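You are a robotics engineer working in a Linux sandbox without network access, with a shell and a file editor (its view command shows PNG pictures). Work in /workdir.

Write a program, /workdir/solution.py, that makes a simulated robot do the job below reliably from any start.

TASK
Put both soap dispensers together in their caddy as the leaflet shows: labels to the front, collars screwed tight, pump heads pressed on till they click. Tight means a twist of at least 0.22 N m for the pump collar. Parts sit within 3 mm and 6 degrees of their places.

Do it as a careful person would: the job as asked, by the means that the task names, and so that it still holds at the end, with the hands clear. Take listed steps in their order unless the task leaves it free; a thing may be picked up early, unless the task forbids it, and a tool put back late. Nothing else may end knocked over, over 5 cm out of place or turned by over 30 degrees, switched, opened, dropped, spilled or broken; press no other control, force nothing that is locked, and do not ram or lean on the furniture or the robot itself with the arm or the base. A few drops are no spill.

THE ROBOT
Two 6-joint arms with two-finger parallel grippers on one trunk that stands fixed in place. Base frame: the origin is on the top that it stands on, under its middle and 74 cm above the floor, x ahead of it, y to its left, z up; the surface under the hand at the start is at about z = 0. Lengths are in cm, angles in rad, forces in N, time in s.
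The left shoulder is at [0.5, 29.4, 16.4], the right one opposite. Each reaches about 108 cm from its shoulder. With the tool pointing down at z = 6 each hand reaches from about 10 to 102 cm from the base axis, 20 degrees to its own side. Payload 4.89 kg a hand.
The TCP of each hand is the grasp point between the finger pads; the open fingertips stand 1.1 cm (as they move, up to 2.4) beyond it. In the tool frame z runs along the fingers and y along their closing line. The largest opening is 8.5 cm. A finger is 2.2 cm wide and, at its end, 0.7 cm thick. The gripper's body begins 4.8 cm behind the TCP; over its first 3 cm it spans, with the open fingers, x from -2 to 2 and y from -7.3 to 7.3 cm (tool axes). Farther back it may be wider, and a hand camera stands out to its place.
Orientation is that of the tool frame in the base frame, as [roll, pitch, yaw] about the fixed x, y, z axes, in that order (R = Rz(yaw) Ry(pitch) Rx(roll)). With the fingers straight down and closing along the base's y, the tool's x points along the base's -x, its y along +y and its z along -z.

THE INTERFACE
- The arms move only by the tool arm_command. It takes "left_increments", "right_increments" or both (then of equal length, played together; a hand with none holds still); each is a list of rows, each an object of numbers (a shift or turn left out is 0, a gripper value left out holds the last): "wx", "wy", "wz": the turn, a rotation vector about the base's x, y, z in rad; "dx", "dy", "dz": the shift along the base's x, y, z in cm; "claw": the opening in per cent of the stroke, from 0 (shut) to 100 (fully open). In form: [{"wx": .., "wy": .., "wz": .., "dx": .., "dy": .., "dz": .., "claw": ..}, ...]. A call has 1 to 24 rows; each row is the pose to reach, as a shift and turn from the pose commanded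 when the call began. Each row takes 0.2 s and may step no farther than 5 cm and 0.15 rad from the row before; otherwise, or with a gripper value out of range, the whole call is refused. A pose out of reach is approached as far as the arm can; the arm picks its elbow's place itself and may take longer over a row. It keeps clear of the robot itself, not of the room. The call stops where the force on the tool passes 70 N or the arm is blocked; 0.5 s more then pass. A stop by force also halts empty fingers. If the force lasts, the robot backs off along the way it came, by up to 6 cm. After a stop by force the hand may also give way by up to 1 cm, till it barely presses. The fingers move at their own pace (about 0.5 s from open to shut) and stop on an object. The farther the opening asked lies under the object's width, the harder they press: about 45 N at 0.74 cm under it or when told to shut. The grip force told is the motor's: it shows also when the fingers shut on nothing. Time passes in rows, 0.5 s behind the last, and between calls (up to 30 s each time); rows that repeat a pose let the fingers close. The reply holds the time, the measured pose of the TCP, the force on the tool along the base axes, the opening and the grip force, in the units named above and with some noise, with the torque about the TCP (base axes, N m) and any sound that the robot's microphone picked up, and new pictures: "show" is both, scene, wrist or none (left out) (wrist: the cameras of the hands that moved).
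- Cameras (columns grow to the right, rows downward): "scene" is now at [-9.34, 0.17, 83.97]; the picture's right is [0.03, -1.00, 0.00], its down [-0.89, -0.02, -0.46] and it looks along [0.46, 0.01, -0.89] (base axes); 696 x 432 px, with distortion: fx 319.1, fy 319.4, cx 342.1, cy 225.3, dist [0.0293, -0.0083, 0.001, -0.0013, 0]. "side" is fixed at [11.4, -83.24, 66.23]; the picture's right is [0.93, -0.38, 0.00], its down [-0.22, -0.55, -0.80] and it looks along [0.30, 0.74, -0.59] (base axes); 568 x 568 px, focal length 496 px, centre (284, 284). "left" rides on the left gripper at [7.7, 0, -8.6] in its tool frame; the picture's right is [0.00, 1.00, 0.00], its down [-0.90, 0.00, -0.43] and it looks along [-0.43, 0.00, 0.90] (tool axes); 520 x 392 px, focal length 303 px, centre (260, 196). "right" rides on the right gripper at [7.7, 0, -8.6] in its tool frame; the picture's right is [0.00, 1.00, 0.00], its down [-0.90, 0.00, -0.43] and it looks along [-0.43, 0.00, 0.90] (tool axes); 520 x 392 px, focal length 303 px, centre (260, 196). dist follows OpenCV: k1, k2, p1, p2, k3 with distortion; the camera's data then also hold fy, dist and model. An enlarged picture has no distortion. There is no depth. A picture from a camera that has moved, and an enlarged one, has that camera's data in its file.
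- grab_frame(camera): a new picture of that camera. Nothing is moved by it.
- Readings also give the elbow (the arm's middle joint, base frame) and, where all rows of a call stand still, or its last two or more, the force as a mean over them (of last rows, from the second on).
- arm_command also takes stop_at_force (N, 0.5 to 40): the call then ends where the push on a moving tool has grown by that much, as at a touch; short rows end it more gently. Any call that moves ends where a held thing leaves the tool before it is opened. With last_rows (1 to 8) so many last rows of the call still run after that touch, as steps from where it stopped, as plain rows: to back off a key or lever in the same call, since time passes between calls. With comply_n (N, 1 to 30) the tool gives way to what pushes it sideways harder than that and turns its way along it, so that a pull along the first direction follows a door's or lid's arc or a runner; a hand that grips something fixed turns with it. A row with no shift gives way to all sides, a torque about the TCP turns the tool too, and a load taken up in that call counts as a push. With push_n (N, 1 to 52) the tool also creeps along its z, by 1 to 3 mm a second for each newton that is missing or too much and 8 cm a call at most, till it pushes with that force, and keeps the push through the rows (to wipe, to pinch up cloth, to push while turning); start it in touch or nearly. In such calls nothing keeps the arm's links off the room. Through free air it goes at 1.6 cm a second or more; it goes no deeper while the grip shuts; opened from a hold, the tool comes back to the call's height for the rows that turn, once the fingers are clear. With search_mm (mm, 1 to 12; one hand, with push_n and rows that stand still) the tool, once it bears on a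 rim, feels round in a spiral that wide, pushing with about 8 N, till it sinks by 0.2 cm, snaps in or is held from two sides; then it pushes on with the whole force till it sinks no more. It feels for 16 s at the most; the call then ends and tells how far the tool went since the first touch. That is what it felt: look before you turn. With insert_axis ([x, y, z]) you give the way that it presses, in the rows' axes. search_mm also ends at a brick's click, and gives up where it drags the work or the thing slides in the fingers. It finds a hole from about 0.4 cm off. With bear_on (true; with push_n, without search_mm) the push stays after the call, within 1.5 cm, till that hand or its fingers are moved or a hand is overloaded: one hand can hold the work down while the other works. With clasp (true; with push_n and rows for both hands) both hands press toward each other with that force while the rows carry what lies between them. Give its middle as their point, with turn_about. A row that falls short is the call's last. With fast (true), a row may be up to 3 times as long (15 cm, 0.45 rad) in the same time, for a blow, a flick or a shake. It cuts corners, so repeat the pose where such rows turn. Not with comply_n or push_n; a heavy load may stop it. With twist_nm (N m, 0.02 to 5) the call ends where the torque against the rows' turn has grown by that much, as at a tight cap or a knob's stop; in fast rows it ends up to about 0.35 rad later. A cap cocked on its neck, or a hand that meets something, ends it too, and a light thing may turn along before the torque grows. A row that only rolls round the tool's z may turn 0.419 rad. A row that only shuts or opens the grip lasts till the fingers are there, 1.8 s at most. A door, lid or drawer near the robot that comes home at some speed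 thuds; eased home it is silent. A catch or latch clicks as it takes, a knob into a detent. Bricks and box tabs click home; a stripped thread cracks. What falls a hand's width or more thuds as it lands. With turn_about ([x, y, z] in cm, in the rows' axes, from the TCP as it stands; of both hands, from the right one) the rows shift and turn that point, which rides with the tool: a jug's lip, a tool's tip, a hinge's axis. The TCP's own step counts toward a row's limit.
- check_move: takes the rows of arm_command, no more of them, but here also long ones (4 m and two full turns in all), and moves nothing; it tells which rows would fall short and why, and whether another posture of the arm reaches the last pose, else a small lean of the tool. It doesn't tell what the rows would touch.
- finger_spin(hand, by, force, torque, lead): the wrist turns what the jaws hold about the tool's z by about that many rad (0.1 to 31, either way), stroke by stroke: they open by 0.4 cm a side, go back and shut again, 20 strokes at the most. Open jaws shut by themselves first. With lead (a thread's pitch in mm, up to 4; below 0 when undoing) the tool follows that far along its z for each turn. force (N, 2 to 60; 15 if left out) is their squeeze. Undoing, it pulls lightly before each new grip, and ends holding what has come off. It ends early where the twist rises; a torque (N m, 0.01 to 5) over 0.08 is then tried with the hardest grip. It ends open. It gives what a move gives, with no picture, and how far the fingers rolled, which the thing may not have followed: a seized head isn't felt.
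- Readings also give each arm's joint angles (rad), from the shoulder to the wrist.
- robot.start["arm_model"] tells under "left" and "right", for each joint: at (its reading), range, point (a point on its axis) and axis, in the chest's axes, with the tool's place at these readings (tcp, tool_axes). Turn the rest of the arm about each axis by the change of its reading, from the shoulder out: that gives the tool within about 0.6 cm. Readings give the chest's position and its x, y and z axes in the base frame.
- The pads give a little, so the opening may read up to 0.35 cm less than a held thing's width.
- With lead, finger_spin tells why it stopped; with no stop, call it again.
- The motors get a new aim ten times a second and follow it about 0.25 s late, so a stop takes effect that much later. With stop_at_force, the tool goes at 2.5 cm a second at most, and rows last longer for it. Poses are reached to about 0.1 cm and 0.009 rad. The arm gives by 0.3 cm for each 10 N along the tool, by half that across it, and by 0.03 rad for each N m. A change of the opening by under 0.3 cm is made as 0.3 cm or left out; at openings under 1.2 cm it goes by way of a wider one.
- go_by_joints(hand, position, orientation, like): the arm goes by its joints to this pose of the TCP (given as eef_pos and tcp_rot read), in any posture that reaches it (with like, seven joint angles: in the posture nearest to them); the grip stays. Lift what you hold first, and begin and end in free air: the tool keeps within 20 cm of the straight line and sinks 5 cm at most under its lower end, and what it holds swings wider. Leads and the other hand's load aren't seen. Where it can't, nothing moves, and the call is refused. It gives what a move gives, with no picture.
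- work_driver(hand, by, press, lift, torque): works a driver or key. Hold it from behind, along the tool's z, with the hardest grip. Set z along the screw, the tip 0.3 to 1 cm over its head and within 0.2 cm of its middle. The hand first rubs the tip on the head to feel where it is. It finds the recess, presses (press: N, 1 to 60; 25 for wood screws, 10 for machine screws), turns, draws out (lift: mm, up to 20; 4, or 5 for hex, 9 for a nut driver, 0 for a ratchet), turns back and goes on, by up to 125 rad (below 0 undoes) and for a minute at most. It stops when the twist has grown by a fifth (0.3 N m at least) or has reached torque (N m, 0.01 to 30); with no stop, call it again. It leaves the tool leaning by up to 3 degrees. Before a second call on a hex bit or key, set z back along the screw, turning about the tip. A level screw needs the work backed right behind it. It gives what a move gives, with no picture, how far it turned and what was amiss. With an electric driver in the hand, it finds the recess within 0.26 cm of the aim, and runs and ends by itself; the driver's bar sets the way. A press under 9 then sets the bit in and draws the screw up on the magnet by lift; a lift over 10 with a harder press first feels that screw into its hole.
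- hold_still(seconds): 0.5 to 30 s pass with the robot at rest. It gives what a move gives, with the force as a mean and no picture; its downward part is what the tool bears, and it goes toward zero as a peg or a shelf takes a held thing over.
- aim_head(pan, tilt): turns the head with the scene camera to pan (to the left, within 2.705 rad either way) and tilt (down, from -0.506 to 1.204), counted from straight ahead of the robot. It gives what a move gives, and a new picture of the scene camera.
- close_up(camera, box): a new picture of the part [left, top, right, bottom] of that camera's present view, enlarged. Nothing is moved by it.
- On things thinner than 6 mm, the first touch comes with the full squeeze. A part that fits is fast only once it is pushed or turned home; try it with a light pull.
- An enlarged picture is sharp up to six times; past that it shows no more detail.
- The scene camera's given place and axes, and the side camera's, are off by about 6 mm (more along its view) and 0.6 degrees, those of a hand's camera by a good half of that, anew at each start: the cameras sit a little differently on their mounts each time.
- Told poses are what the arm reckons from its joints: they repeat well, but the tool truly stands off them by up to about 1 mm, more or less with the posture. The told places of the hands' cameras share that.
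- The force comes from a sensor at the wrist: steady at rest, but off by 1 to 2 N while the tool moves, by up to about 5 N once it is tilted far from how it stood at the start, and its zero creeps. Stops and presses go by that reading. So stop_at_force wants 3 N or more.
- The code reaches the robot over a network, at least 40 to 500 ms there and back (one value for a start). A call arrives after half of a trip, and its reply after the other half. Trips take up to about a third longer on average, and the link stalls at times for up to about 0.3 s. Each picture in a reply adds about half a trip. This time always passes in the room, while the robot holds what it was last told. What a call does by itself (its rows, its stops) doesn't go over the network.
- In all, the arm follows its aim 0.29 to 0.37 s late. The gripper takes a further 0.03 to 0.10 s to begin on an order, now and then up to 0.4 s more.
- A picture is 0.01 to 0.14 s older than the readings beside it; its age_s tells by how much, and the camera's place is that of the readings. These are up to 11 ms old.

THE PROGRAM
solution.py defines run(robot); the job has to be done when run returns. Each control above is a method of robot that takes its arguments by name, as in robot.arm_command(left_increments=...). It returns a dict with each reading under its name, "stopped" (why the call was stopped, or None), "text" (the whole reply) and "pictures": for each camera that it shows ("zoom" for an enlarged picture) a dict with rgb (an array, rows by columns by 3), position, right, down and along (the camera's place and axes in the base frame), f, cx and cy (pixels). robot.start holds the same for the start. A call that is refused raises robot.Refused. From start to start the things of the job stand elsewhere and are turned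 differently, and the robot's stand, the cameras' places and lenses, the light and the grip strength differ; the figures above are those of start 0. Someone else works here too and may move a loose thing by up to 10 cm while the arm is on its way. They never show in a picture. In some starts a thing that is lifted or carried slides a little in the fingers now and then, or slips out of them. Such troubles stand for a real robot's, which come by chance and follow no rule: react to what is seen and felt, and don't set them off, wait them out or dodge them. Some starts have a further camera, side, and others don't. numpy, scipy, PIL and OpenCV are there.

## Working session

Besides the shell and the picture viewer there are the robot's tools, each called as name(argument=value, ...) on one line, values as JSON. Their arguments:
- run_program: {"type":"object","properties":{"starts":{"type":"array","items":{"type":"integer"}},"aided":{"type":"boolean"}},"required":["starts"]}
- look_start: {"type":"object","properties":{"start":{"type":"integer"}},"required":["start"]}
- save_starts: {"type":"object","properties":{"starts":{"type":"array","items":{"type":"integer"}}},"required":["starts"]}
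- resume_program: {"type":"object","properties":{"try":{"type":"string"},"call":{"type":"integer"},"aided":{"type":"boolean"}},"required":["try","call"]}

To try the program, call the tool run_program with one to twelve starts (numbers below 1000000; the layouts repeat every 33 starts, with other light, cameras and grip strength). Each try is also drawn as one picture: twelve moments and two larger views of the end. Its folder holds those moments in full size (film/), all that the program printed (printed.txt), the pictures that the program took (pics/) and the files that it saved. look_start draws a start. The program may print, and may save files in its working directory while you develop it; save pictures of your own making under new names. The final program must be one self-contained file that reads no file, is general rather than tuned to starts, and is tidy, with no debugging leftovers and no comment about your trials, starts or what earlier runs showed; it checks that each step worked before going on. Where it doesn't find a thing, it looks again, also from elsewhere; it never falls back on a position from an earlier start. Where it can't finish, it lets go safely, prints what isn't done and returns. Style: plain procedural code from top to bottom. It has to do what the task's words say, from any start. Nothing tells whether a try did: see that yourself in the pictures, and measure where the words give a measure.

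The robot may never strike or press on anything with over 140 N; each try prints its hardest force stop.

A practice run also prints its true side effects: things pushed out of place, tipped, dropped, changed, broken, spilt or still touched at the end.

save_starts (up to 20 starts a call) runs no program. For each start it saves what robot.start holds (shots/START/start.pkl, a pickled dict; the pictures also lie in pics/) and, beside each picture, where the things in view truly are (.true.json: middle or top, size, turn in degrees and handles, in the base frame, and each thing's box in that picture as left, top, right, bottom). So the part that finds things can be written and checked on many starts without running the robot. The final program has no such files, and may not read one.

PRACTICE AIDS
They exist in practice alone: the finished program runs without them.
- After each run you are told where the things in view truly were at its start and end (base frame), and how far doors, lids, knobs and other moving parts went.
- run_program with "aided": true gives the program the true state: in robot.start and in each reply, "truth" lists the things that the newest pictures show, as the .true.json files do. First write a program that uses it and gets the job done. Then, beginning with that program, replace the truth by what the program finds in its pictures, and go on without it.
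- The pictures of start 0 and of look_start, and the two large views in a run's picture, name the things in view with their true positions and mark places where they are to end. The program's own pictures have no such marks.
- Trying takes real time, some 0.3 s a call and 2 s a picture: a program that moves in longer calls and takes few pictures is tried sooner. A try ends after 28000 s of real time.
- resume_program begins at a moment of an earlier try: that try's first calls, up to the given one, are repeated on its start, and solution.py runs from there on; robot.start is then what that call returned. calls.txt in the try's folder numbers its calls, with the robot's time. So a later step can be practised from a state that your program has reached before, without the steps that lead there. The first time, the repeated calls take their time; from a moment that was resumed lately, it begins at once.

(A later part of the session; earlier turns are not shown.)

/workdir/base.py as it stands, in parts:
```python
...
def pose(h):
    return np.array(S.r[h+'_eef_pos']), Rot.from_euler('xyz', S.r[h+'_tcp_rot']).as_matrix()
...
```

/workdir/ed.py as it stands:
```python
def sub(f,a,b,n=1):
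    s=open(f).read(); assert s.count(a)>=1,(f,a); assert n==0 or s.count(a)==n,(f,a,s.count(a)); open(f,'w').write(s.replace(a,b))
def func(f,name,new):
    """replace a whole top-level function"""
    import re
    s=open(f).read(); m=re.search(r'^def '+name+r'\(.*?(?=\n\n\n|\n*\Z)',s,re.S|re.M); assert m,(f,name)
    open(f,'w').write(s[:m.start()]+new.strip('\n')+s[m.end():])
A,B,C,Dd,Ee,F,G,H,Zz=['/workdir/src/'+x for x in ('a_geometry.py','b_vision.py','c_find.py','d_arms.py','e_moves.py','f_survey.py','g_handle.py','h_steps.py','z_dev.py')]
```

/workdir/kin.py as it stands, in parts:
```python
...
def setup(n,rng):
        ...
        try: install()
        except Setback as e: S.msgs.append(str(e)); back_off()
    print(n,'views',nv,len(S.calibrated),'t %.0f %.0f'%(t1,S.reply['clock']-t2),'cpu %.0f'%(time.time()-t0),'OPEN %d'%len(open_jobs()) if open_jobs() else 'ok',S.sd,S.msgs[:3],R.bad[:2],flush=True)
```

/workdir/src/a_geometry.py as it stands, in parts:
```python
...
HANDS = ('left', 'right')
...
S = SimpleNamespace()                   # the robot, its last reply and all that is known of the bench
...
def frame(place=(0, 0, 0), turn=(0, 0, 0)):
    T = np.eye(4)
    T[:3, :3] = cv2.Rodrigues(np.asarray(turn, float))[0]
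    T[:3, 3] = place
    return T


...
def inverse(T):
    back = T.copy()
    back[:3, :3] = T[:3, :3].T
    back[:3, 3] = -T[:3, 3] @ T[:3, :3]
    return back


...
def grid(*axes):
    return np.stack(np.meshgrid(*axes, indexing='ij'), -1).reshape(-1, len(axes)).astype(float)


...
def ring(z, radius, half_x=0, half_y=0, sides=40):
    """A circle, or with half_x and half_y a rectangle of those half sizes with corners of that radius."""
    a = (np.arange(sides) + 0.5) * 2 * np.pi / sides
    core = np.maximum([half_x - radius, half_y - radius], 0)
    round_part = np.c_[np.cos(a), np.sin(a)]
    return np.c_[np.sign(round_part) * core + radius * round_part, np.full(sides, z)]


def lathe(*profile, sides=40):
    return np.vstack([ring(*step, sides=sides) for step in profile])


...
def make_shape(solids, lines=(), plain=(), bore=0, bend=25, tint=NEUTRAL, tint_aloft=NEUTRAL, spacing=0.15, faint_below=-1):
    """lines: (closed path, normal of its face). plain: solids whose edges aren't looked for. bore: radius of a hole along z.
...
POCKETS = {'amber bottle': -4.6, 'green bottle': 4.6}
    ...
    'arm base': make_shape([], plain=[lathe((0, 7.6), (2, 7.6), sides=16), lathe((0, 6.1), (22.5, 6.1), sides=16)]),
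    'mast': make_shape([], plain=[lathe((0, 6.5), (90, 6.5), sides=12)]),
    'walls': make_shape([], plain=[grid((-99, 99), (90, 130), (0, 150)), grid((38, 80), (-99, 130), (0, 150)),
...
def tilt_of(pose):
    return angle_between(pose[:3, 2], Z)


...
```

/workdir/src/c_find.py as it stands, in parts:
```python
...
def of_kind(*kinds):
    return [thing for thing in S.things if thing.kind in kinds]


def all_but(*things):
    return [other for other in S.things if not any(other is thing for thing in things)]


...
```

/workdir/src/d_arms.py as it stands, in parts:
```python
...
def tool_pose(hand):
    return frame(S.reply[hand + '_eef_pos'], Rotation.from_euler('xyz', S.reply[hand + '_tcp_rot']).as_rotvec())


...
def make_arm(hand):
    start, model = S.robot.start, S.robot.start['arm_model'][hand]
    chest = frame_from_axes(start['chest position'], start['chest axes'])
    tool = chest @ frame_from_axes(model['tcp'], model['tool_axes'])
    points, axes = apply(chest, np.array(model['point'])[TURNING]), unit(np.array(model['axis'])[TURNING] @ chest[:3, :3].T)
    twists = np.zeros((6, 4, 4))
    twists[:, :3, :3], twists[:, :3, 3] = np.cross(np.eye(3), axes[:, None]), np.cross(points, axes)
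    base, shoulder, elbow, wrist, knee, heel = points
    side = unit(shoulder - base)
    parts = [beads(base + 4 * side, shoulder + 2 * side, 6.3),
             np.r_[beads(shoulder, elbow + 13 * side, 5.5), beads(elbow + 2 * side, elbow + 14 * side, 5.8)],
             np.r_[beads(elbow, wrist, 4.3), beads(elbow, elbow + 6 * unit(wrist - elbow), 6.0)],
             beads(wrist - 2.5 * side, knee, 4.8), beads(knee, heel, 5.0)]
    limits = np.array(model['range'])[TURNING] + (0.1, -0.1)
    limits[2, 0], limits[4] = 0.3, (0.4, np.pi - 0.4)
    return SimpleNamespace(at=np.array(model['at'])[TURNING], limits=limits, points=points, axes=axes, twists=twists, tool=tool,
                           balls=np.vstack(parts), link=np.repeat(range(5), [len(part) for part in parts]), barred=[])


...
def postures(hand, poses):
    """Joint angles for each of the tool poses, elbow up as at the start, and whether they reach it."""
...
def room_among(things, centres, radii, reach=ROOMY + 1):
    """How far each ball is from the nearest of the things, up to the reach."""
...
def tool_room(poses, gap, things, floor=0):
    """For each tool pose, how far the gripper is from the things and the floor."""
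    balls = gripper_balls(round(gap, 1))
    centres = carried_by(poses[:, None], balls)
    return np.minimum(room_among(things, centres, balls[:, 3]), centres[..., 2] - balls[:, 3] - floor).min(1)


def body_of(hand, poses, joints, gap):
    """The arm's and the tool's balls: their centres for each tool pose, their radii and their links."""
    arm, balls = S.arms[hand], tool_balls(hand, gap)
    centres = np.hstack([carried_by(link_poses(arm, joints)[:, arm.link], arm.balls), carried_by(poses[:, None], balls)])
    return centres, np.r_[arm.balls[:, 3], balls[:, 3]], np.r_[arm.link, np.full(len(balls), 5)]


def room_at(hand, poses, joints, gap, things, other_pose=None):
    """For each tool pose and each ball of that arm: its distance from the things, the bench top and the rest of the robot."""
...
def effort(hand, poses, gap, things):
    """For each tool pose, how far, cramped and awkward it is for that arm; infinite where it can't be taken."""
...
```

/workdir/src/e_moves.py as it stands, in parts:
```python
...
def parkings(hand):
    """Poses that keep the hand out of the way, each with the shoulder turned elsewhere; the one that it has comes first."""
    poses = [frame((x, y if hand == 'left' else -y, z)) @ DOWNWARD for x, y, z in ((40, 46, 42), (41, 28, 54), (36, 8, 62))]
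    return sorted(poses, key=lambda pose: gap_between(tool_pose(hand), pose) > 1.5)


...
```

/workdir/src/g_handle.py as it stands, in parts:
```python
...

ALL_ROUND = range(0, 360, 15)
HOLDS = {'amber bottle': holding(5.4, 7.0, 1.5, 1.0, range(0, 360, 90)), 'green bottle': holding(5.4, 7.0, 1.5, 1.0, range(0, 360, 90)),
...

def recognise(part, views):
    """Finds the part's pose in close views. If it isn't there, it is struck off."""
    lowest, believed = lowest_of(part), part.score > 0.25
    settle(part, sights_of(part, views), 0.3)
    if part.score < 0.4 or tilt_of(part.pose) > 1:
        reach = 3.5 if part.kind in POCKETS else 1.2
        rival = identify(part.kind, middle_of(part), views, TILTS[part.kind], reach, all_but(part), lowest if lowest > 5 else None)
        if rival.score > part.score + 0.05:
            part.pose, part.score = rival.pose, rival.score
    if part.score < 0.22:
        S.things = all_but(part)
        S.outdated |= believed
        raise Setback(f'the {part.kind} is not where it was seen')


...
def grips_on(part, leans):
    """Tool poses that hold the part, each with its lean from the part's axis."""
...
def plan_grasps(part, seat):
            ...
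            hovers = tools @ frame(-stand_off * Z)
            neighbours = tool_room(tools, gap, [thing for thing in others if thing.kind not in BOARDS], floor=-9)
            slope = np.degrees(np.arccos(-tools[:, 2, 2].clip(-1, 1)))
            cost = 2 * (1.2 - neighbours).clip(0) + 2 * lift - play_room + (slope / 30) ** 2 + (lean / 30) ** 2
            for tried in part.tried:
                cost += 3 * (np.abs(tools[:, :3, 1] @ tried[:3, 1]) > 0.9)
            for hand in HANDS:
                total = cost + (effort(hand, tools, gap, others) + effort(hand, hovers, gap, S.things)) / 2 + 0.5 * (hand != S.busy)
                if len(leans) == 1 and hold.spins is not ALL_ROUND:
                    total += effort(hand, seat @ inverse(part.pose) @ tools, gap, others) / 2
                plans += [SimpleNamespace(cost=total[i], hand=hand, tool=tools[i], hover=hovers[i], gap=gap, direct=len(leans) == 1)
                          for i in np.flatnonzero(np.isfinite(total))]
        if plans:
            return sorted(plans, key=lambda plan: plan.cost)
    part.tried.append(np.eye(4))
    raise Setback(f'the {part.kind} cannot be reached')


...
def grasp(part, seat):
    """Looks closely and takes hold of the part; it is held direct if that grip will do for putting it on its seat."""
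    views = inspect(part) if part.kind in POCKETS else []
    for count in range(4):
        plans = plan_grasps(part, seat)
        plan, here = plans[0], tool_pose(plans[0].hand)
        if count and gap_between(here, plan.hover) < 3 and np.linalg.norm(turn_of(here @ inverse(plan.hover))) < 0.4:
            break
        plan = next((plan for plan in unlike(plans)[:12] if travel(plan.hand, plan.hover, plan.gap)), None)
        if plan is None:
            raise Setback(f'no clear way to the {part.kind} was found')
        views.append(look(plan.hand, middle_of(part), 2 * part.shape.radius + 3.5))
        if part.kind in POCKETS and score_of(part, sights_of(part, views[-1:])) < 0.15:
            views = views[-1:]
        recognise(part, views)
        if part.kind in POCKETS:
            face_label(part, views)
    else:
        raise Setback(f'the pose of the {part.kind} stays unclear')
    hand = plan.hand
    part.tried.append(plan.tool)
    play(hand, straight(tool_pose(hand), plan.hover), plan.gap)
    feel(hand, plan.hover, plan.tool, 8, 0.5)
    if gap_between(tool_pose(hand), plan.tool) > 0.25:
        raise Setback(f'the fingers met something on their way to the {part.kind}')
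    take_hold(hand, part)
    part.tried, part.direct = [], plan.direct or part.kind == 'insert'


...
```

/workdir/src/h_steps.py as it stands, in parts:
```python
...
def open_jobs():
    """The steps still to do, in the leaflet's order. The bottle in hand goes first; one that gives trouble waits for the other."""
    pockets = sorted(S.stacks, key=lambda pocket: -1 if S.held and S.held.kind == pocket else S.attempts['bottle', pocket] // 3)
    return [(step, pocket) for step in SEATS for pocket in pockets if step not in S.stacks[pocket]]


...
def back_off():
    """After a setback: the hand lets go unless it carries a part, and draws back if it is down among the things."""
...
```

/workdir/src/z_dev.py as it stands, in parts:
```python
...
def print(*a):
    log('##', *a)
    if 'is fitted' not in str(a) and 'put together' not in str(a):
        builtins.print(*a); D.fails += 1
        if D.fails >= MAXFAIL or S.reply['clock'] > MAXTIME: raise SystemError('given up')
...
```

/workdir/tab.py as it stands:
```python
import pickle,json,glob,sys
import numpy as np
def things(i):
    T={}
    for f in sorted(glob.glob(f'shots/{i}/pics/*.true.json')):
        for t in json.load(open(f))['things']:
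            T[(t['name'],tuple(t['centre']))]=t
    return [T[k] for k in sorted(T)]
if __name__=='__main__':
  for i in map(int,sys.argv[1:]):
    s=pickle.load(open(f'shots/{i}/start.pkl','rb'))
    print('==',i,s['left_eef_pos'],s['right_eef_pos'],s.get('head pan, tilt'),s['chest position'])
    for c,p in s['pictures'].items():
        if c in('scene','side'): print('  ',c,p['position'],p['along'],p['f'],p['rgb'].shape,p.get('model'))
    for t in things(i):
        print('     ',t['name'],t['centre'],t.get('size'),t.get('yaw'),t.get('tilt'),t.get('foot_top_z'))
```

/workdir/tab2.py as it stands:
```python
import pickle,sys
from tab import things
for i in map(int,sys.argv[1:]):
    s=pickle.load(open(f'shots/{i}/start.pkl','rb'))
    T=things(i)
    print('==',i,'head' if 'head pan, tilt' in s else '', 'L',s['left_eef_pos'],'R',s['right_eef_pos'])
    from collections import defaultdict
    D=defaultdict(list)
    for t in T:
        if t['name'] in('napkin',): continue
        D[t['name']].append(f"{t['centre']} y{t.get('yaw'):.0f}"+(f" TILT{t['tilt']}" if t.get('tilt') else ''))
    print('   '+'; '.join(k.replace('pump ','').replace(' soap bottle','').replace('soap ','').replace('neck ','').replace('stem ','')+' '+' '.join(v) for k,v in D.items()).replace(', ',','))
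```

View /workdir/v/a.png

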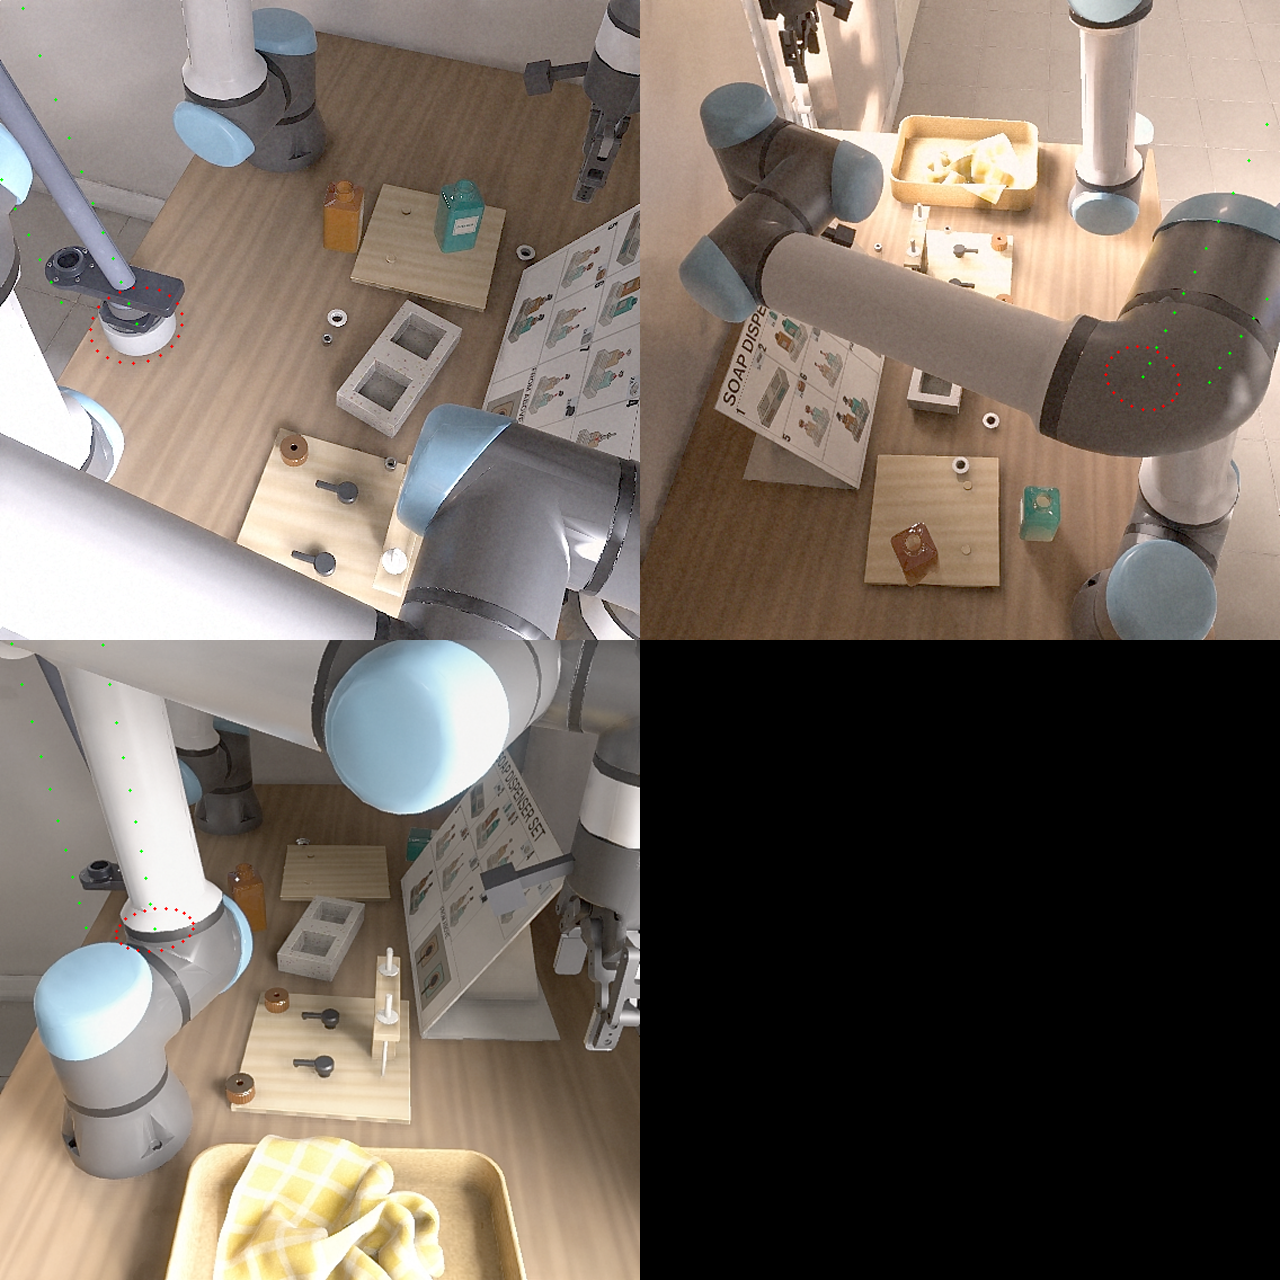

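```bash
cd /workdir && python - <<'E'
from ed import *
sub(A,"""    'mast': make_shape([], plain=[lathe((0, 6.5), (90, 6.5), sides=12)]),""",
"""    'mast': make_shape([], plain=[grid((-11, 9), (-5.3, 5.3), (0, 13)), np.r_[ring(10, 3, sides=8), ring(80, 3, sides=8) - 12.5 * X],
                                  grid((-22, -1), (-11, 11), (72, 95))]),""")
sub(Dd,"limits[2, 0], limits[4] = 0.3, (0.4, np.pi - 0.4)","limits[2], limits[4] = limits[2] + (0.17, 0.06), (0.4, np.pi - 0.4)")
sub(Ee,"((40, 46, 42), (41, 28, 54), (36, 8, 62))","((40, 46, 42), (41, 28, 54), (35, 10, 60), (20, 4, 60))")
sub(G,"""                if len(leans) == 1 and hold.spins is not ALL_ROUND:
                    total += effort(hand, seat @ inverse(part.pose) @ tools, gap, others) / 2
                plans += [SimpleNamespace(cost=total[i], hand=hand, tool=tools[i], hover=hovers[i], gap=gap, direct=len(leans) == 1)
                          for i in np.flatnonzero(np.isfinite(total))]""",
"""                onward = np.where(np.abs(lean) <= hold.lean, 0, np.inf)
                if hold.spins is not ALL_ROUND:
                    onward += effort(hand, seat @ inverse(part.pose) @ tools, gap, all_but(part, *of_kind('caddy'))) / 2
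                total += np.minimum(onward, 7) if lean.any() else onward
                plans += [SimpleNamespace(cost=total[i], hand=hand, tool=tools[i], hover=hovers[i], gap=gap, direct=np.isfinite(onward[i]))
                          for i in np.flatnonzero(np.isfinite(total))]""")
func(G,'holding','''
def holding(width, height, bite, squeeze, spins, lean):
    """width: between the pads. height: where they pinch the part. bite: how far the fingertips reach past that.
    squeeze: how far under the width they are told to close. spins: the angles about its axis at which it can be held.
    lean: how far the tool may lean from that axis when the part is put on its seat."""
    return SimpleNamespace(width=width, height=height, bite=bite, squeeze=squeeze, spins=spins, lean=lean)
''')
s=open(G).read(); i=s.index("ALL_ROUND = "); j=s.index("def recognise")
open(G,'w').write(s[:i]+"""ALL_ROUND, SQUARE = range(0, 360, 15), range(0, 360, 90)
HOLDS = {'amber bottle': holding(5.4, 7.0, 1.5, 1.0, SQUARE, 30), 'green bottle': holding(5.4, 7.0, 1.5, 1.0, SQUARE, 30),
         'seal': holding(2.78, 0.71, 0.3, 0.55, ALL_ROUND, 15), 'insert': holding(0.77, 11.8, 1.25, 0.77, ALL_ROUND, 75),
         'collar': holding(3.5, 1.0, 0.7, 0.7, ALL_ROUND, 15), 'sleeve': holding(1.5, 0.6, 0.35, 0.6, ALL_ROUND, 15),
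         'head': holding(2.6, 1.6, 0.75, 1.0, (0, 180, 25, -25, 155, 205), 0)}


"""+s[j:])
sub(G,"part.tried, part.direct = [], plan.direct or part.kind == 'insert'","part.tried, part.direct = [], plan.direct")
E
export OPENBLAS_NUM_THREADS=1; cat > kall.sh <<'E'
#!/bin/bash
export OPENBLAS_NUM_THREADS=1; cd /workdir
L=("$@"); a=(); b=(); for i in "${!L[@]}"; do if ((i%2)); then b+=(${L[i]}); else a+=(${L[i]}); fi; done
timeout 560 python kin.py ${a[@]} > /tmp/k0 2>&1 & timeout 560 python kin.py ${b[@]} > /tmp/k1 2>&1; wait; sort -n /tmp/k0 /tmp/k1 | cut -c1-300
E
chmod +x kall.sh; ./kall.sh $(seq 0 32)
```

```text
0 views [3, 3, 5, 6] 2 t 56 337 cpu 12 ok [] [] []
1 views [3, 3, 5, 7] 2 t 56 332 cpu 14 ok ['seal(43,38)l20'] [] []
2 views [3, 3, 5, 7] 2 t 56 313 cpu 9 ok [] [] []
3 views [3, 3, 5, 7] 2 t 55 349 cpu 10 ok [] [] []
4 views [3, 3, 5, 6] 2 t 55 309 cpu 8 ok [] [] []
5 views [3, 3, 5, 7] 2 t 55 9 cpu 4 OPEN 12 [] ['the amber bottle cannot be reached', 'the amber bottle cannot be reached', 'the amber bottle cannot be reached'] []
6 views [3, 3, 5, 6] 2 t 57 333 cpu 26 ok [] ['no clear way was found'] []
7 views [3, 3, 5, 7] 2 t 56 337 cpu 10 ok [] [] []
8 views [3, 3, 5, 7] 2 t 55 303 cpu 13 OPEN 3 ['amber(18,23)r0'] ['the sleeve cannot be reached', 'the sleeve cannot be reached', 'the sleeve cannot be reached'] []
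9 views [3, 3, 5, 6] 2 t 55 336 cpu 10 ok ['amber(19,46)l0'] [] []
10 views [3, 3, 5, 4] 2 t 57 346 cpu 10 ok [] [] []
11 views [3, 3, 5, 7] 2 t 56 53 cpu 10 OPEN 11 [] ['no clear way was found', 'no clear way was found', 'no clear way was found'] []
12 views [3, 3, 5, 7] 2 t 55 302 cpu 10 ok [] [] []
13 views [3, 3, 5, 7] 2 t 56 325 cpu 10 ok [] [] []
14 views [3, 3, 5, 6] 2 t 55 320 cpu 23 ok [] ['no clear way was found'] []
15 views [3, 3, 5, 7] 2 t 55 320 cpu 10 ok [] [] []
16 views [3, 3, 5, 7] 2 t 55 353 cpu 12 ok ['amber(33,55)l0'] [] []
17 views [3, 3, 5, 6] 2 t 55 311 cpu 25 ok [] ['no clear way was found'] []
18 views [3, 3, 5, 6] 2 t 55 308 cpu 10 ok [] [] []
19 views [3, 3, 5, 6] 2 t 55 302 cpu 11 ok [] [] []
20 views [3, 3, 5, 6] 2 t 56 332 cpu 10 ok [] [] []
21 views [3, 3, 5, 7] 2 t 55 318 cpu 9 ok [] [] []
22 views [3, 3, 5, 7] 2 t 55 344 cpu 12 ok ['head(38,-8)r0'] [] []
23 views [3, 3, 5, 7] 2 t 56 349 cpu 12 ok [] [] []
24 views [3, 3, 5, 5] 2 t 55 76 cpu 86 OPEN 11 ['green(24,36)r0'] ['no clear way was found', 'no clear way was found', 'no clear way was found'] [('unreach', 'right', array([21. , -2.7,  9.6])), ('unreach', 'right', array([21. , -8.3, 11.7]))]
25 views [3, 3, 5, 6] 2 t 55 323 cpu 12 ok [] [] []
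26 views [3, 3, 5, 7] 2 t 55 359 cpu 13 ok ['green(51,52)l0'] [] []
27 views [3, 3, 5, 6] 2 t 55 353 cpu 13 ok ['head(37,-2)r0'] [] []
28 views [3, 3, 5, 4] 2 t 56 119 cpu 32 OPEN 10 ['green(47,30)l0'] ['the pose of the seal stays unclear', 'the pose of the seal stays unclear', 'the pose of the seal stays unclear'] []
29 views [3, 3, 5, 6] 2 t 55 321 cpu 9 ok [] [] []
30 views [3, 3, 5, 6] 2 t 55 264 cpu 28 OPEN 3 [] ['the sleeve cannot be reached', 'no clear way was found', 'the sleeve cannot be reached'] []
31 views [3, 3, 5, 7] 2 t 56 299 cpu 9 ok [] [] []
32 views [3, 3, 5, 7] 2 t 56 382 cpu 18 ok ['green(16,52)l0', 'seal(43,51)l0'] [] []
```

```bash
cd /workdir && python - <<'E'
from ed import *
sub('kin.py',"except Setback as e: S.msgs.append(str(e)); back_off()","""except Setback as e:
            import traceback; tb=traceback.extract_tb(e.__traceback__); S.msgs.append(str(e)+' @'+'<'.join(f.name for f in tb[:1:-1])+str(open_jobs()[0])+(f' held{S.held.hand}{S.held.pose[:3,3].round(0)} tilt{tilt_of(S.held.pose):.0f} z{tool_pose(S.held.hand)[:3,2].round(1)}' if S.held else '')); back_off()""")
sub('kin.py',"S.msgs[:3]","S.msgs[:1]")
E
./kall.sh 5 6 8 11 14 17 24 28 30 22; python tab2.py 5 6 8 11 14 17 22 24 28 30 | grep -o -E "^== [0-9]+|sleeve [^;]*|(hand|dish) [^;]*|leaflet [^;]*|caddy [^;]*|seal [^;]*|head [^;]*" | tr '\n' ' ' | sed 's/== /\n/g'
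```

```text
5 views [3, 3, 5, 7] 2 t 55 9 cpu 5 OPEN 12 [] ["the amber bottle cannot be reached @plan_grasps<grasp<fetch('bottle', 'amber bottle')"] []
6 views [3, 3, 5, 6] 2 t 57 333 cpu 27 ok [] ["no clear way was found @reach_one<put_on('sleeve', 'green bottle') heldright[38.  4.  6.] tilt0 z[ 0.2  0.1 -1. ]"] []
8 views [3, 3, 5, 7] 2 t 55 303 cpu 15 OPEN 3 ['amber(18,23)r0'] ["the sleeve cannot be reached @plan_grasps<grasp<fetch('sleeve', 'green bottle')"] []
11 views [3, 3, 5, 7] 2 t 56 53 cpu 10 OPEN 11 [] ["no clear way was found @reach_one<put_on('bottle', 'green bottle') heldleft[20. 45.  5.] tilt0 z[-0.3  0.1 -1. ]"] []
14 views [3, 3, 5, 6] 2 t 55 320 cpu 21 ok [] ["no clear way was found @reach_one<put_on('sleeve', 'amber bottle') heldright[ 40. -34.   6.] tilt0 z[-0.1  0.2 -1. ]"] []
17 views [3, 3, 5, 6] 2 t 55 311 cpu 23 ok [] ["no clear way was found @reach_one<put_on('sleeve', 'amber bottle') heldright[43. -6.  6.] tilt0 z[-0.  -0.3 -1. ]"] []
22 views [3, 3, 5, 7] 2 t 55 344 cpu 11 ok ['head(38,-8)r0'] [] []
24 views [3, 3, 5, 5] 2 t 55 76 cpu 77 OPEN 11 ['green(24,36)r0'] ["no clear way was found @reach_one<inspect<grasp<fetch('bottle', 'green bottle')"] [('unreach', 'right', array([21. , -2.7,  9.6])), ('unreach', 'right', array([21. , -8.3, 11.7]))]
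28 views [3, 3, 5, 4] 2 t 56 119 cpu 24 OPEN 10 ['green(47,30)l0'] ["the pose of the seal stays unclear @grasp<fetch('seal', 'amber bottle')"] []
30 views [3, 3, 5, 6] 2 t 55 264 cpu 21 OPEN 3 [] ["the sleeve cannot be reached @plan_grasps<grasp<fetch('sleeve', 'amber bottle')"] []

5 dish [19.6,40.0,6.1] y143 TILT11 hand [21.8,58.2,2.7] y91 TILT90 leaflet [57.8,14.2,13.3] y-92 seal [29.0,40.5,1.4] y88 [42.8,24.6,0.4] y-3 head [34.6,-14.5,2.1] y-90 [34.6,-5.5,2.1] y-90 caddy [32.9,13.5,1.8] y-108 sleeve [19.4,6.7,0.6] y151 [21.0,-18.5,0.6] y-82 
6 dish [36.9,52.6,6.7] y31 hand [24.6,15.8,5.7] y69 leaflet [57.3,20.7,13.3] y-89 seal [18.4,24.0,0.4] y-68 [45.8,52.2,0.9] y-143 TILT39 head [32.4,0.7,2.1] y-89 [32.6,-8.3,2.1] y-89 caddy [35.1,19.9,1.8] y-89 sleeve [25.8,-8.4,1.6] y-72 [37.7,3.9,1.6] y-67 
8 dish [20.6,43.0,5.7] y-73 hand [15.2,27.6,2.7] y-91 TILT90 leaflet [57.0,10.0,13.3] y-90 seal [16.9,13.9,0.4] y-179 [24.8,3.1,0.4] y137 head [34.7,-19.5,2.1] y-90 [34.7,-10.5,2.1] y-90 caddy [35.6,9.3,1.8] y-72 sleeve [39.5,-9.0,1.6] y179 [50.7,-14.3,0.6] y-161 
11 dish [20.4,45.0,5.7] y-12 hand [32.4,32.2,6.4] y44 TILT18 leaflet [60.7,20.1,13.3] y-100 seal [21.4,32.8,0.4] y-36 [38.0,62.3,0.4] y167 head [33.8,-9.5,2.1] y-89 [34.9,-0.7,2.1] y-22 caddy [32.4,18.2,1.8] y-88 sleeve [19.1,17.0,0.6] y-111 [24.4,19.1,0.6] y-3 
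14 dish [18.6,11.2,5.7] y38 hand [27.5,37.3,5.7] y-90 leaflet [57.5,-1.3,13.3] y-90 seal [35.2,18.6,1.4] y-40 [36.2,29.9,1.4] y-154 head [33.1,-19.6,2.1] y39 [33.3,-29.6,2.1] y-89 caddy [35.3,-0.7,1.8] y-88 sleeve [40.5,-34.1,1.6] y20 [44.0,6.7,0.6] y98 
17 dish [44.5,38.8,6.7] y-5 hand [18.6,27.1,5.7] y-95 leaflet [60.3,7.7,13.3] y-84 seal [21.9,13.6,0.4] y114 [25.3,26.3,1.4] y-168 head [34.7,-19.5,2.1] y-90 [34.7,-10.5,2.1] y-90 caddy [34.1,7.7,1.8] y-78 sleeve [42.7,-5.5,1.6] y55 [58.2,-18.5,0.6] y92 
22 dish [45.3,47.9,6.0] y-72 TILT12 hand [20.9,24.8,5.7] y97 leaflet [60.2,9.6,13.3] y-89 seal [28.0,43.0,1.4] y-136 [44.3,16.8,0.4] y143 head [34.6,-19.5,2.1] y-90 [36.8,-9.4,2.1] y-37 caddy [33.1,9.0,1.8] y-85 sleeve [22.9,-1.1,0.6] y31 [32.2,-29.3,0.6] y-39 
24 dish [21.7,40.8,2.7] y15 TILT90 hand [21.0,16.0,5.7] y2 leaflet [60.8,0.2,13.3] y-88 seal [30.6,31.1,1.4] y-84 [41.0,23.5,1.4] y55 head [32.2,-19.7,2.1] y-86 [32.8,-28.7,2.1] y-86 caddy [34.0,-1.7,1.8] y-91 sleeve [41.6,-6.3,0.6] y-66 [48.3,-28.2,0.6] y-43 
28 head L [55.69, 6.79, 34.59] R [50.76, -51.24, 29.6] dish [49.9,25.5,2.7] y-101 TILT90 hand [15.3,1.2,5.7] y-160 leaflet [52.0,-5.0,13.3] y-90 seal [13.2,8.3,0.4] y162 [23.2,29.5,1.0] y-180 TILT55 head [27.9,-33.7,2.1] y-94 [28.5,-24.7,2.1] y-94 caddy [28.3,-4.4,1.8] y-107 sleeve [11.1,-16.7,0.6] y154 [39.6,-14.3,0.6] y-103 
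30 dish [44.6,40.7,6.3] y136 TILT17 hand [19.2,29.1,5.7] y1 leaflet [58.7,5.1,13.3] y-88 seal [22.9,11.9,0.4] y150 [40.8,23.1,1.4] y88 head [34.6,-24.5,2.1] y-90 [34.6,-15.5,2.1] y-90 caddy [36.0,5.3,1.8] y-65 sleeve [37.5,-7.8,0.6] y35 [39.7,-28.7,1.6] y56 
```

```bash
cd /workdir && cat > /tmp/q11.py <<'E'
import sys; sys.path.insert(0,'/workdir')
from kin import *
import collections
n=int(sys.argv[1]); R,TT,b=setup(n%100,np.random.default_rng(n)); of_kind('walls')[0].pose=frame(b.pose[:3,3]); S.things+=TT
if sys.argv[2] in('sleeve','head','collar'): S.things=all_but(*of_kind('insert',*POCKETS))
def why(hand,T,gap,things):
    q,ok=postures(hand,T[None])
    if not ok[0]: return 'unreach'+str(q[0].round(1))
    c,r,l=body_of(hand,T[None],q,gap); room=room_at(hand,T[None],q,gap,things)[0]; i=room.argmin()
    d={t.kind:room_among([t],c[:,i:i+1],r[i:i+1])[0,0] for t in things}; k=min(d,key=d.get)
    return f'{room[i]:.2f} link{l[i]} r{r[i]} {k if abs(d[k]-room[i])<.01 else "self"} q{q[0].round(1)}'
part=of_kind(sys.argv[2])[int(sys.argv[3])]
print(part.kind,part.pose[:3,3],tilt_of(part.pose),part.pose[:3,2])
g=HOLDS[part.kind].width+.8; G=grips_on(part,range(-135,136,15)); rm=tool_room(np.array([x[0] for x in G]),g,S.things)
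for i in np.argsort(-rm)[:int(sys.argv[4])]:
    T,lean,lift=G[i]
    print('  lean',lean,lift,'z',T[:3,2].round(1),'x',T[:3,0].round(1),'room %.2f'%rm[i],' | '.join(why(h,T,g,all_but(part)) for h in HANDS),'HOVER',why('right' if n%100!=5 else 'left',T@frame(-6*Z),g,S.things))
E
export OPENBLAS_NUM_THREADS=1; python /tmp/q11.py 8 sleeve 0 8;python /tmp/q11.py 30 sleeve 1 8; python /tmp/q11.py 5 'amber bottle' 0 18
```

```text
sleeve [39.5 -9.   1. ] 0.00011459665254114654 [0. 0. 1.]
  lean 15 0.2 z [ 0.3  0.1 -1. ] x [0.9 0.2 0.3] room 0.29 0.29 link5 r0.35 pump board q[ 0.9  0.5  1.9  2.5  1.8 -2. ] | 0.29 link5 r0.35 pump board q[ 0.5  0.2  2.4  2.8  1.6 -2.9] HOVER 3.00 link0 r6.3 self q[ 0.5  0.   2.4  2.6  1.6 -2.9]
  lean -15 0.2 z [ 0.2  0.1 -1. ] x [-0.8 -0.5 -0.3] room 0.29 0.29 link5 r0.35 pump board q[0.9 0.5 1.8 2.4 1.8 1.4] | 0.29 link5 r0.35 pump board q[ 0.5  0.2  2.4  2.9  1.6 -0. ] HOVER 3.00 link0 r6.3 self q[ 0.5  0.   2.4  2.6  1.6 -0. ]
  lean 15 0.2 z [ 0.2 -0.1 -1. ] x [ 0.9 -0.3  0.3] room 0.29 0.29 link5 r0.35 pump board q[ 0.8  0.5  2.   2.6  1.7 -2.6] | 0.29 link5 r0.35 pump board q[ 0.6  0.2  2.3  2.7  1.8 -2.3] HOVER 3.00 link0 r6.3 self q[ 0.6  0.1  2.3  2.5  1.8 -2.2]
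  lean -15 0.2 z [ 0.3 -0.  -1. ] x [-1.   0.  -0.3] room 0.29 0.29 link5 r0.35 pump board q[0.9 0.5 1.9 2.6 1.8 0.8] | 0.29 link5 r0.35 pump board q[0.6 0.2 2.3 2.8 1.7 0.6] HOVER 3.00 link0 r6.3 self q[0.6 0.1 2.3 2.6 1.7 0.6]
  lean 15 0.2 z [ 0.2  0.2 -1. ] x [0.7 0.7 0.3] room 0.29 0.29 link5 r0.35 pump board q[ 0.9  0.5  1.8  2.3  1.8 -1.5] | 0.29 link5 r0.35 pump board q[0.4 0.2 2.4 2.8 1.5 2.8] HOVER 2.76 link5 r1.5 pump board q[ 0.4 -0.   2.4  2.6  1.5  2.8]
  lean 15 0.2 z [ 0.2  0.1 -1. ] x [0.8 0.5 0.3] room 0.29 0.29 link5 r0.35 pump board q[ 0.9  0.5  1.8  2.4  1.8 -1.8] | unreach[0.5 0.2 2.4 2.9 1.6 3.1] HOVER unreach[0.5 0.  2.4 2.6 1.6 3.1]
  lean 15 0.2 z [ 0.3 -0.  -1. ] x [ 1.  -0.   0.3] room 0.29 0.29 link5 r0.35 pump board q[ 0.9  0.5  1.9  2.6  1.8 -2.3] | 0.29 link5 r0.35 pump board q[ 0.6  0.2  2.3  2.8  1.7 -2.6] HOVER 3.00 link0 r6.3 self q[ 0.6  0.1  2.3  2.6  1.7 -2.5]
  lean -15 0.2 z [ 0.2 -0.1 -1. ] x [-0.9  0.3 -0.3] room 0.29 0.29 link5 r0.35 pump board q[0.8 0.5 2.  2.6 1.7 0.5] | 0.29 link5 r0.35 pump board q[0.6 0.2 2.3 2.7 1.8 0.9] HOVER 3.00 link0 r6.3 self q[0.6 0.1 2.3 2.5 1.8 0.9]
sleeve [ 39.7 -28.7   1. ] 0.00011459665254114654 [0. 0. 1.]
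  lean 15 0.2 z [ 0.2 -0.1 -1. ] x [ 0.9 -0.3  0.3] room 0.29 0.29 link5 r0.35 pump board q[ 1.   0.8  1.4  2.4  1.7 -2.5] | 0.29 link5 r0.35 pump board q[ 0.1 -0.   2.6  2.9  1.7 -2.7] HOVER 1.94 link5 r1.15 pump board q[ 0.1 -0.3  2.6  2.6  1.7 -2.7]
  lean -15 0.2 z [ 0.1  0.2 -1. ] x [-0.3 -0.9 -0.3] room 0.29 0.29 link5 r0.35 pump board q[1.  1.  0.9 1.7 1.8 2.3] | 0.29 link5 r0.35 pump board q[-0.2 -0.1  2.6  2.6  1.3 -1.4] HOVER 2.53 link5 r0.35 pump board q[-0.3 -0.3  2.5  2.3  1.3 -1.5]
  lean 15 0.2 z [ 0.1  0.2 -1. ] x [0.5 0.8 0.3] room 0.29 0.29 link5 r0.35 pump board q[ 1.   0.9  1.   1.8  1.8 -1.1] | 0.29 link5 r0.35 pump board q[-0.2 -0.1  2.6  2.7  1.3  2. ] HOVER 2.78 link5 r0.35 pump board q[-0.3 -0.3  2.6  2.3  1.3  1.9]
  lean -15 0.2 z [ 0.3 -0.  -1. ] x [-1.   0.1 -0.3] room 0.29 0.29 link5 r0.35 pump board q[1.  0.8 1.3 2.3 1.8 0.9] | 0.29 link5 r0.35 pump board q[ 0.  -0.   2.7  2.9  1.6  0.1] HOVER 2.73 link5 r0.35 pump board q[ 0.  -0.3  2.6  2.6  1.6  0.1]
  lean 15 0.2 z [ 0.1  0.2 -1. ] x [0.3 0.9 0.3] room 0.29 0.29 link5 r0.35 pump board q[ 1.   1.   0.9  1.7  1.8 -0.9] | 0.29 link5 r0.35 pump board q[-0.2 -0.1  2.6  2.6  1.3  1.7] HOVER 2.53 link5 r0.35 pump board q[-0.3 -0.3  2.5  2.3  1.3  1.6]
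  lean 15 0.2 z [ 0.2  0.2 -1. ] x [0.7 0.6 0.3] room 0.29 0.29 link5 r0.35 pump board q[ 1.   0.9  1.1  1.9  1.8 -1.4] | 0.29 link5 r0.35 pump board q[-0.2 -0.1  2.7  2.7  1.4  2.3] HOVER 2.93 link5 r0.35 pump board q[-0.2 -0.4  2.6  2.4  1.4  2.2]
  lean -15 0.2 z [ 0.3  0.  -1. ] x [-0.9 -0.2 -0.3] room 0.29 0.29 link5 r0.35 pump board q[1.  0.8 1.2 2.2 1.8 1.2] | 0.29 link5 r0.35 pump board q[-0.1 -0.1  2.7  2.9  1.5 -0.2] HOVER 2.88 link5 r0.35 pump board q[-0.1 -0.3  2.6  2.5  1.5 -0.3]
  lean 15 0.2 z [ 0.   0.3 -1. ] x [0.1 1.  0.3] room 0.29 0.29 link5 r0.35 pump board q[ 1.   1.   0.8  1.6  1.7 -0.6] | 0.29 link5 r0.35 pump board q[-0.2 -0.1  2.6  2.5  1.3  1.4] HOVER 2.36 link5 r0.35 pump board q[-0.3 -0.2  2.5  2.2  1.3  1.4]
amber bottle [27.424 58.743  2.665] 90.0 [-0.995 -0.096  0.   ]
  lean -90 0 z [-0.  0. -1.] x [ 1.   0.1 -0. ] room 0.44 unreach[-1.5 -0.6  2.8  2.2  1.6  1.7] | unreach[ 1.3  1.7  0.3  0.7  1.6 -1.9] HOVER -1.78 link0 r6.3 green bottle q[-1.5 -0.8  2.7  1.9  1.6  1.7]
  lean -75 0 z [ 0.3  0.  -1. ] x [1.  0.1 0.3] room 0.44 unreach[-2.  -1.   2.8  1.8  1.3  1.3] | unreach[ 1.4  1.6  0.3  1.2  1.8 -1.9] HOVER -5.10 link5 r1.5 self q[-2.1 -1.2  2.7  1.4  1.3  1.1]
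  lean -60 0 z [ 0.5  0.  -0.9] x [0.9 0.1 0.5] room 0.44 unreach[-2.5 -1.4  2.8  1.1  1.2  0.6] | unreach[ 1.4  1.5  0.3  1.5  2.1 -1.9] HOVER -7.80 link5 r4.3 self q[-2.8 -1.3  2.7  0.9  1.4  0.4]
  lean 75 0 z [ 0.3  0.  -1. ] x [-1.  -0.1 -0.3] room 0.44 unreach[-2.  -1.   2.8  1.8  1.3 -1.9] | unreach[1.4 1.6 0.3 1.2 1.8 1.2] HOVER -5.13 link5 r1.5 self q[-2.1 -1.2  2.7  1.4  1.3 -2. ]
  lean 60 0 z [ 0.5  0.  -0.9] x [-0.9 -0.1 -0.5] room 0.44 unreach[-2.5 -1.4  2.8  1.1  1.2 -2.5] | unreach[1.4 1.6 0.3 1.4 2.1 1.3] HOVER -7.81 link5 r4.3 self q[-2.8 -1.3  2.7  0.9  1.4 -2.7]
  lean 90 0 z [ 0.  0. -1.] x [-1.  -0.1 -0. ] room 0.44 unreach[-1.5 -0.6  2.8  2.2  1.6 -1.4] | unreach[1.3 1.7 0.3 0.6 1.6 1.2] HOVER -1.78 link0 r6.3 green bottle q[-1.5 -0.8  2.7  1.9  1.6 -1.4]
  lean -45 0 z [ 0.7  0.1 -0.7] x [0.7 0.1 0.7] room 0.44 unreach[-2.9 -1.3  2.8  0.9  1.3  0.2] | unreach[ 1.5  1.5  0.3  1.7  2.3 -1.9] HOVER unreach[-2.9 -1.1  2.8  0.9  1.5  0.1]
  lean -120 0 z [-0.5 -0.  -0.9] x [ 0.9  0.1 -0.5] room 0.44 -1.47 link0 r6.3 green bottle q[-1.  -0.1  2.6  2.2  2.   2.3] | unreach[ 1.2  1.9  0.3 -1.1  1.  -2.1] HOVER -1.04 link0 r6.3 green bottle q[-0.9 -0.2  2.4  1.9  2.   2.4]
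  lean 120 0 z [-0.5 -0.  -0.9] x [-0.9 -0.1  0.5] room 0.44 -1.47 link0 r6.3 green bottle q[-1.  -0.1  2.6  2.2  2.  -0.8] | unreach[ 1.2  1.9  0.3 -1.1  1.1  1. ] HOVER -1.04 link0 r6.3 green bottle q[-0.9 -0.2  2.4  1.9  2.  -0.8]
  lean -30 0 z [ 0.9  0.1 -0.5] x [0.5 0.  0.9] room 0.44 unreach[-0.2 -1.3  2.8  3.3  2.   3.1] | unreach[ 1.5  1.6  0.3  1.8  2.6 -1.9] HOVER unreach[ 1.  -1.6  2.8  1.4  2.5 -2.9]
  lean -105 0 z [-0.3 -0.  -1. ] x [ 1.   0.1 -0.3] room 0.44 -1.70 link0 r6.3 green bottle q[-1.2 -0.3  2.7  2.3  1.8  2.1] | unreach[ 1.2  1.9  0.3 -0.5  1.3 -2. ] HOVER -1.66 link0 r6.3 green bottle q[-1.1 -0.4  2.6  2.   1.8  2.1]
  lean 45 0 z [ 0.7  0.1 -0.7] x [-0.7 -0.1 -0.7] room 0.44 unreach[-2.9 -1.3  2.8  0.9  1.3 -2.9] | unreach[1.5 1.7 0.3 1.6 2.3 1.3] HOVER unreach[-2.9 -1.1  2.8  0.9  1.5 -3.1]
  lean 105 0 z [-0.3 -0.  -1. ] x [-1.  -0.1  0.3] room 0.44 -1.70 link0 r6.3 green bottle q[-1.2 -0.3  2.7  2.3  1.8 -1.1] | unreach[ 1.2  1.9  0.3 -1.1  1.3  1.1] HOVER -1.66 link0 r6.3 green bottle q[-1.1 -0.4  2.6  2.   1.8 -1. ]
  lean 135 0 z [-0.7 -0.1 -0.7] x [-0.7 -0.1  0.7] room -0.13 -0.65 link0 r6.3 green bottle q[-0.9  0.1  2.5  1.9  2.1 -0.6] | unreach[ 1.1  1.9  0.3 -1.1  0.9  0.9] HOVER 0.05 link0 r6.3 green bottle q[-0.8  0.1  2.3  1.7  2.  -0.5]
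  lean -135 0 z [-0.7 -0.1 -0.7] x [ 0.7  0.1 -0.7] room -0.13 -0.65 link0 r6.3 green bottle q[-0.9  0.1  2.5  1.9  2.1  2.5] | unreach[ 1.   1.9  0.3 -1.1  0.6 -2.6] HOVER 0.05 link0 r6.3 green bottle q[-0.8  0.1  2.3  1.7  2.   2.6]
  lean 30 0 z [ 0.9  0.1 -0.5] x [-0.5 -0.  -0.9] room -2.15 unreach[-2.9 -0.6  2.8  1.3  1.4 -3. ] | unreach[1.5 1.7 0.3 1.7 2.6 1.2] HOVER unreach[-2.9 -0.5  2.8  1.2  1.5 -3.1]
```

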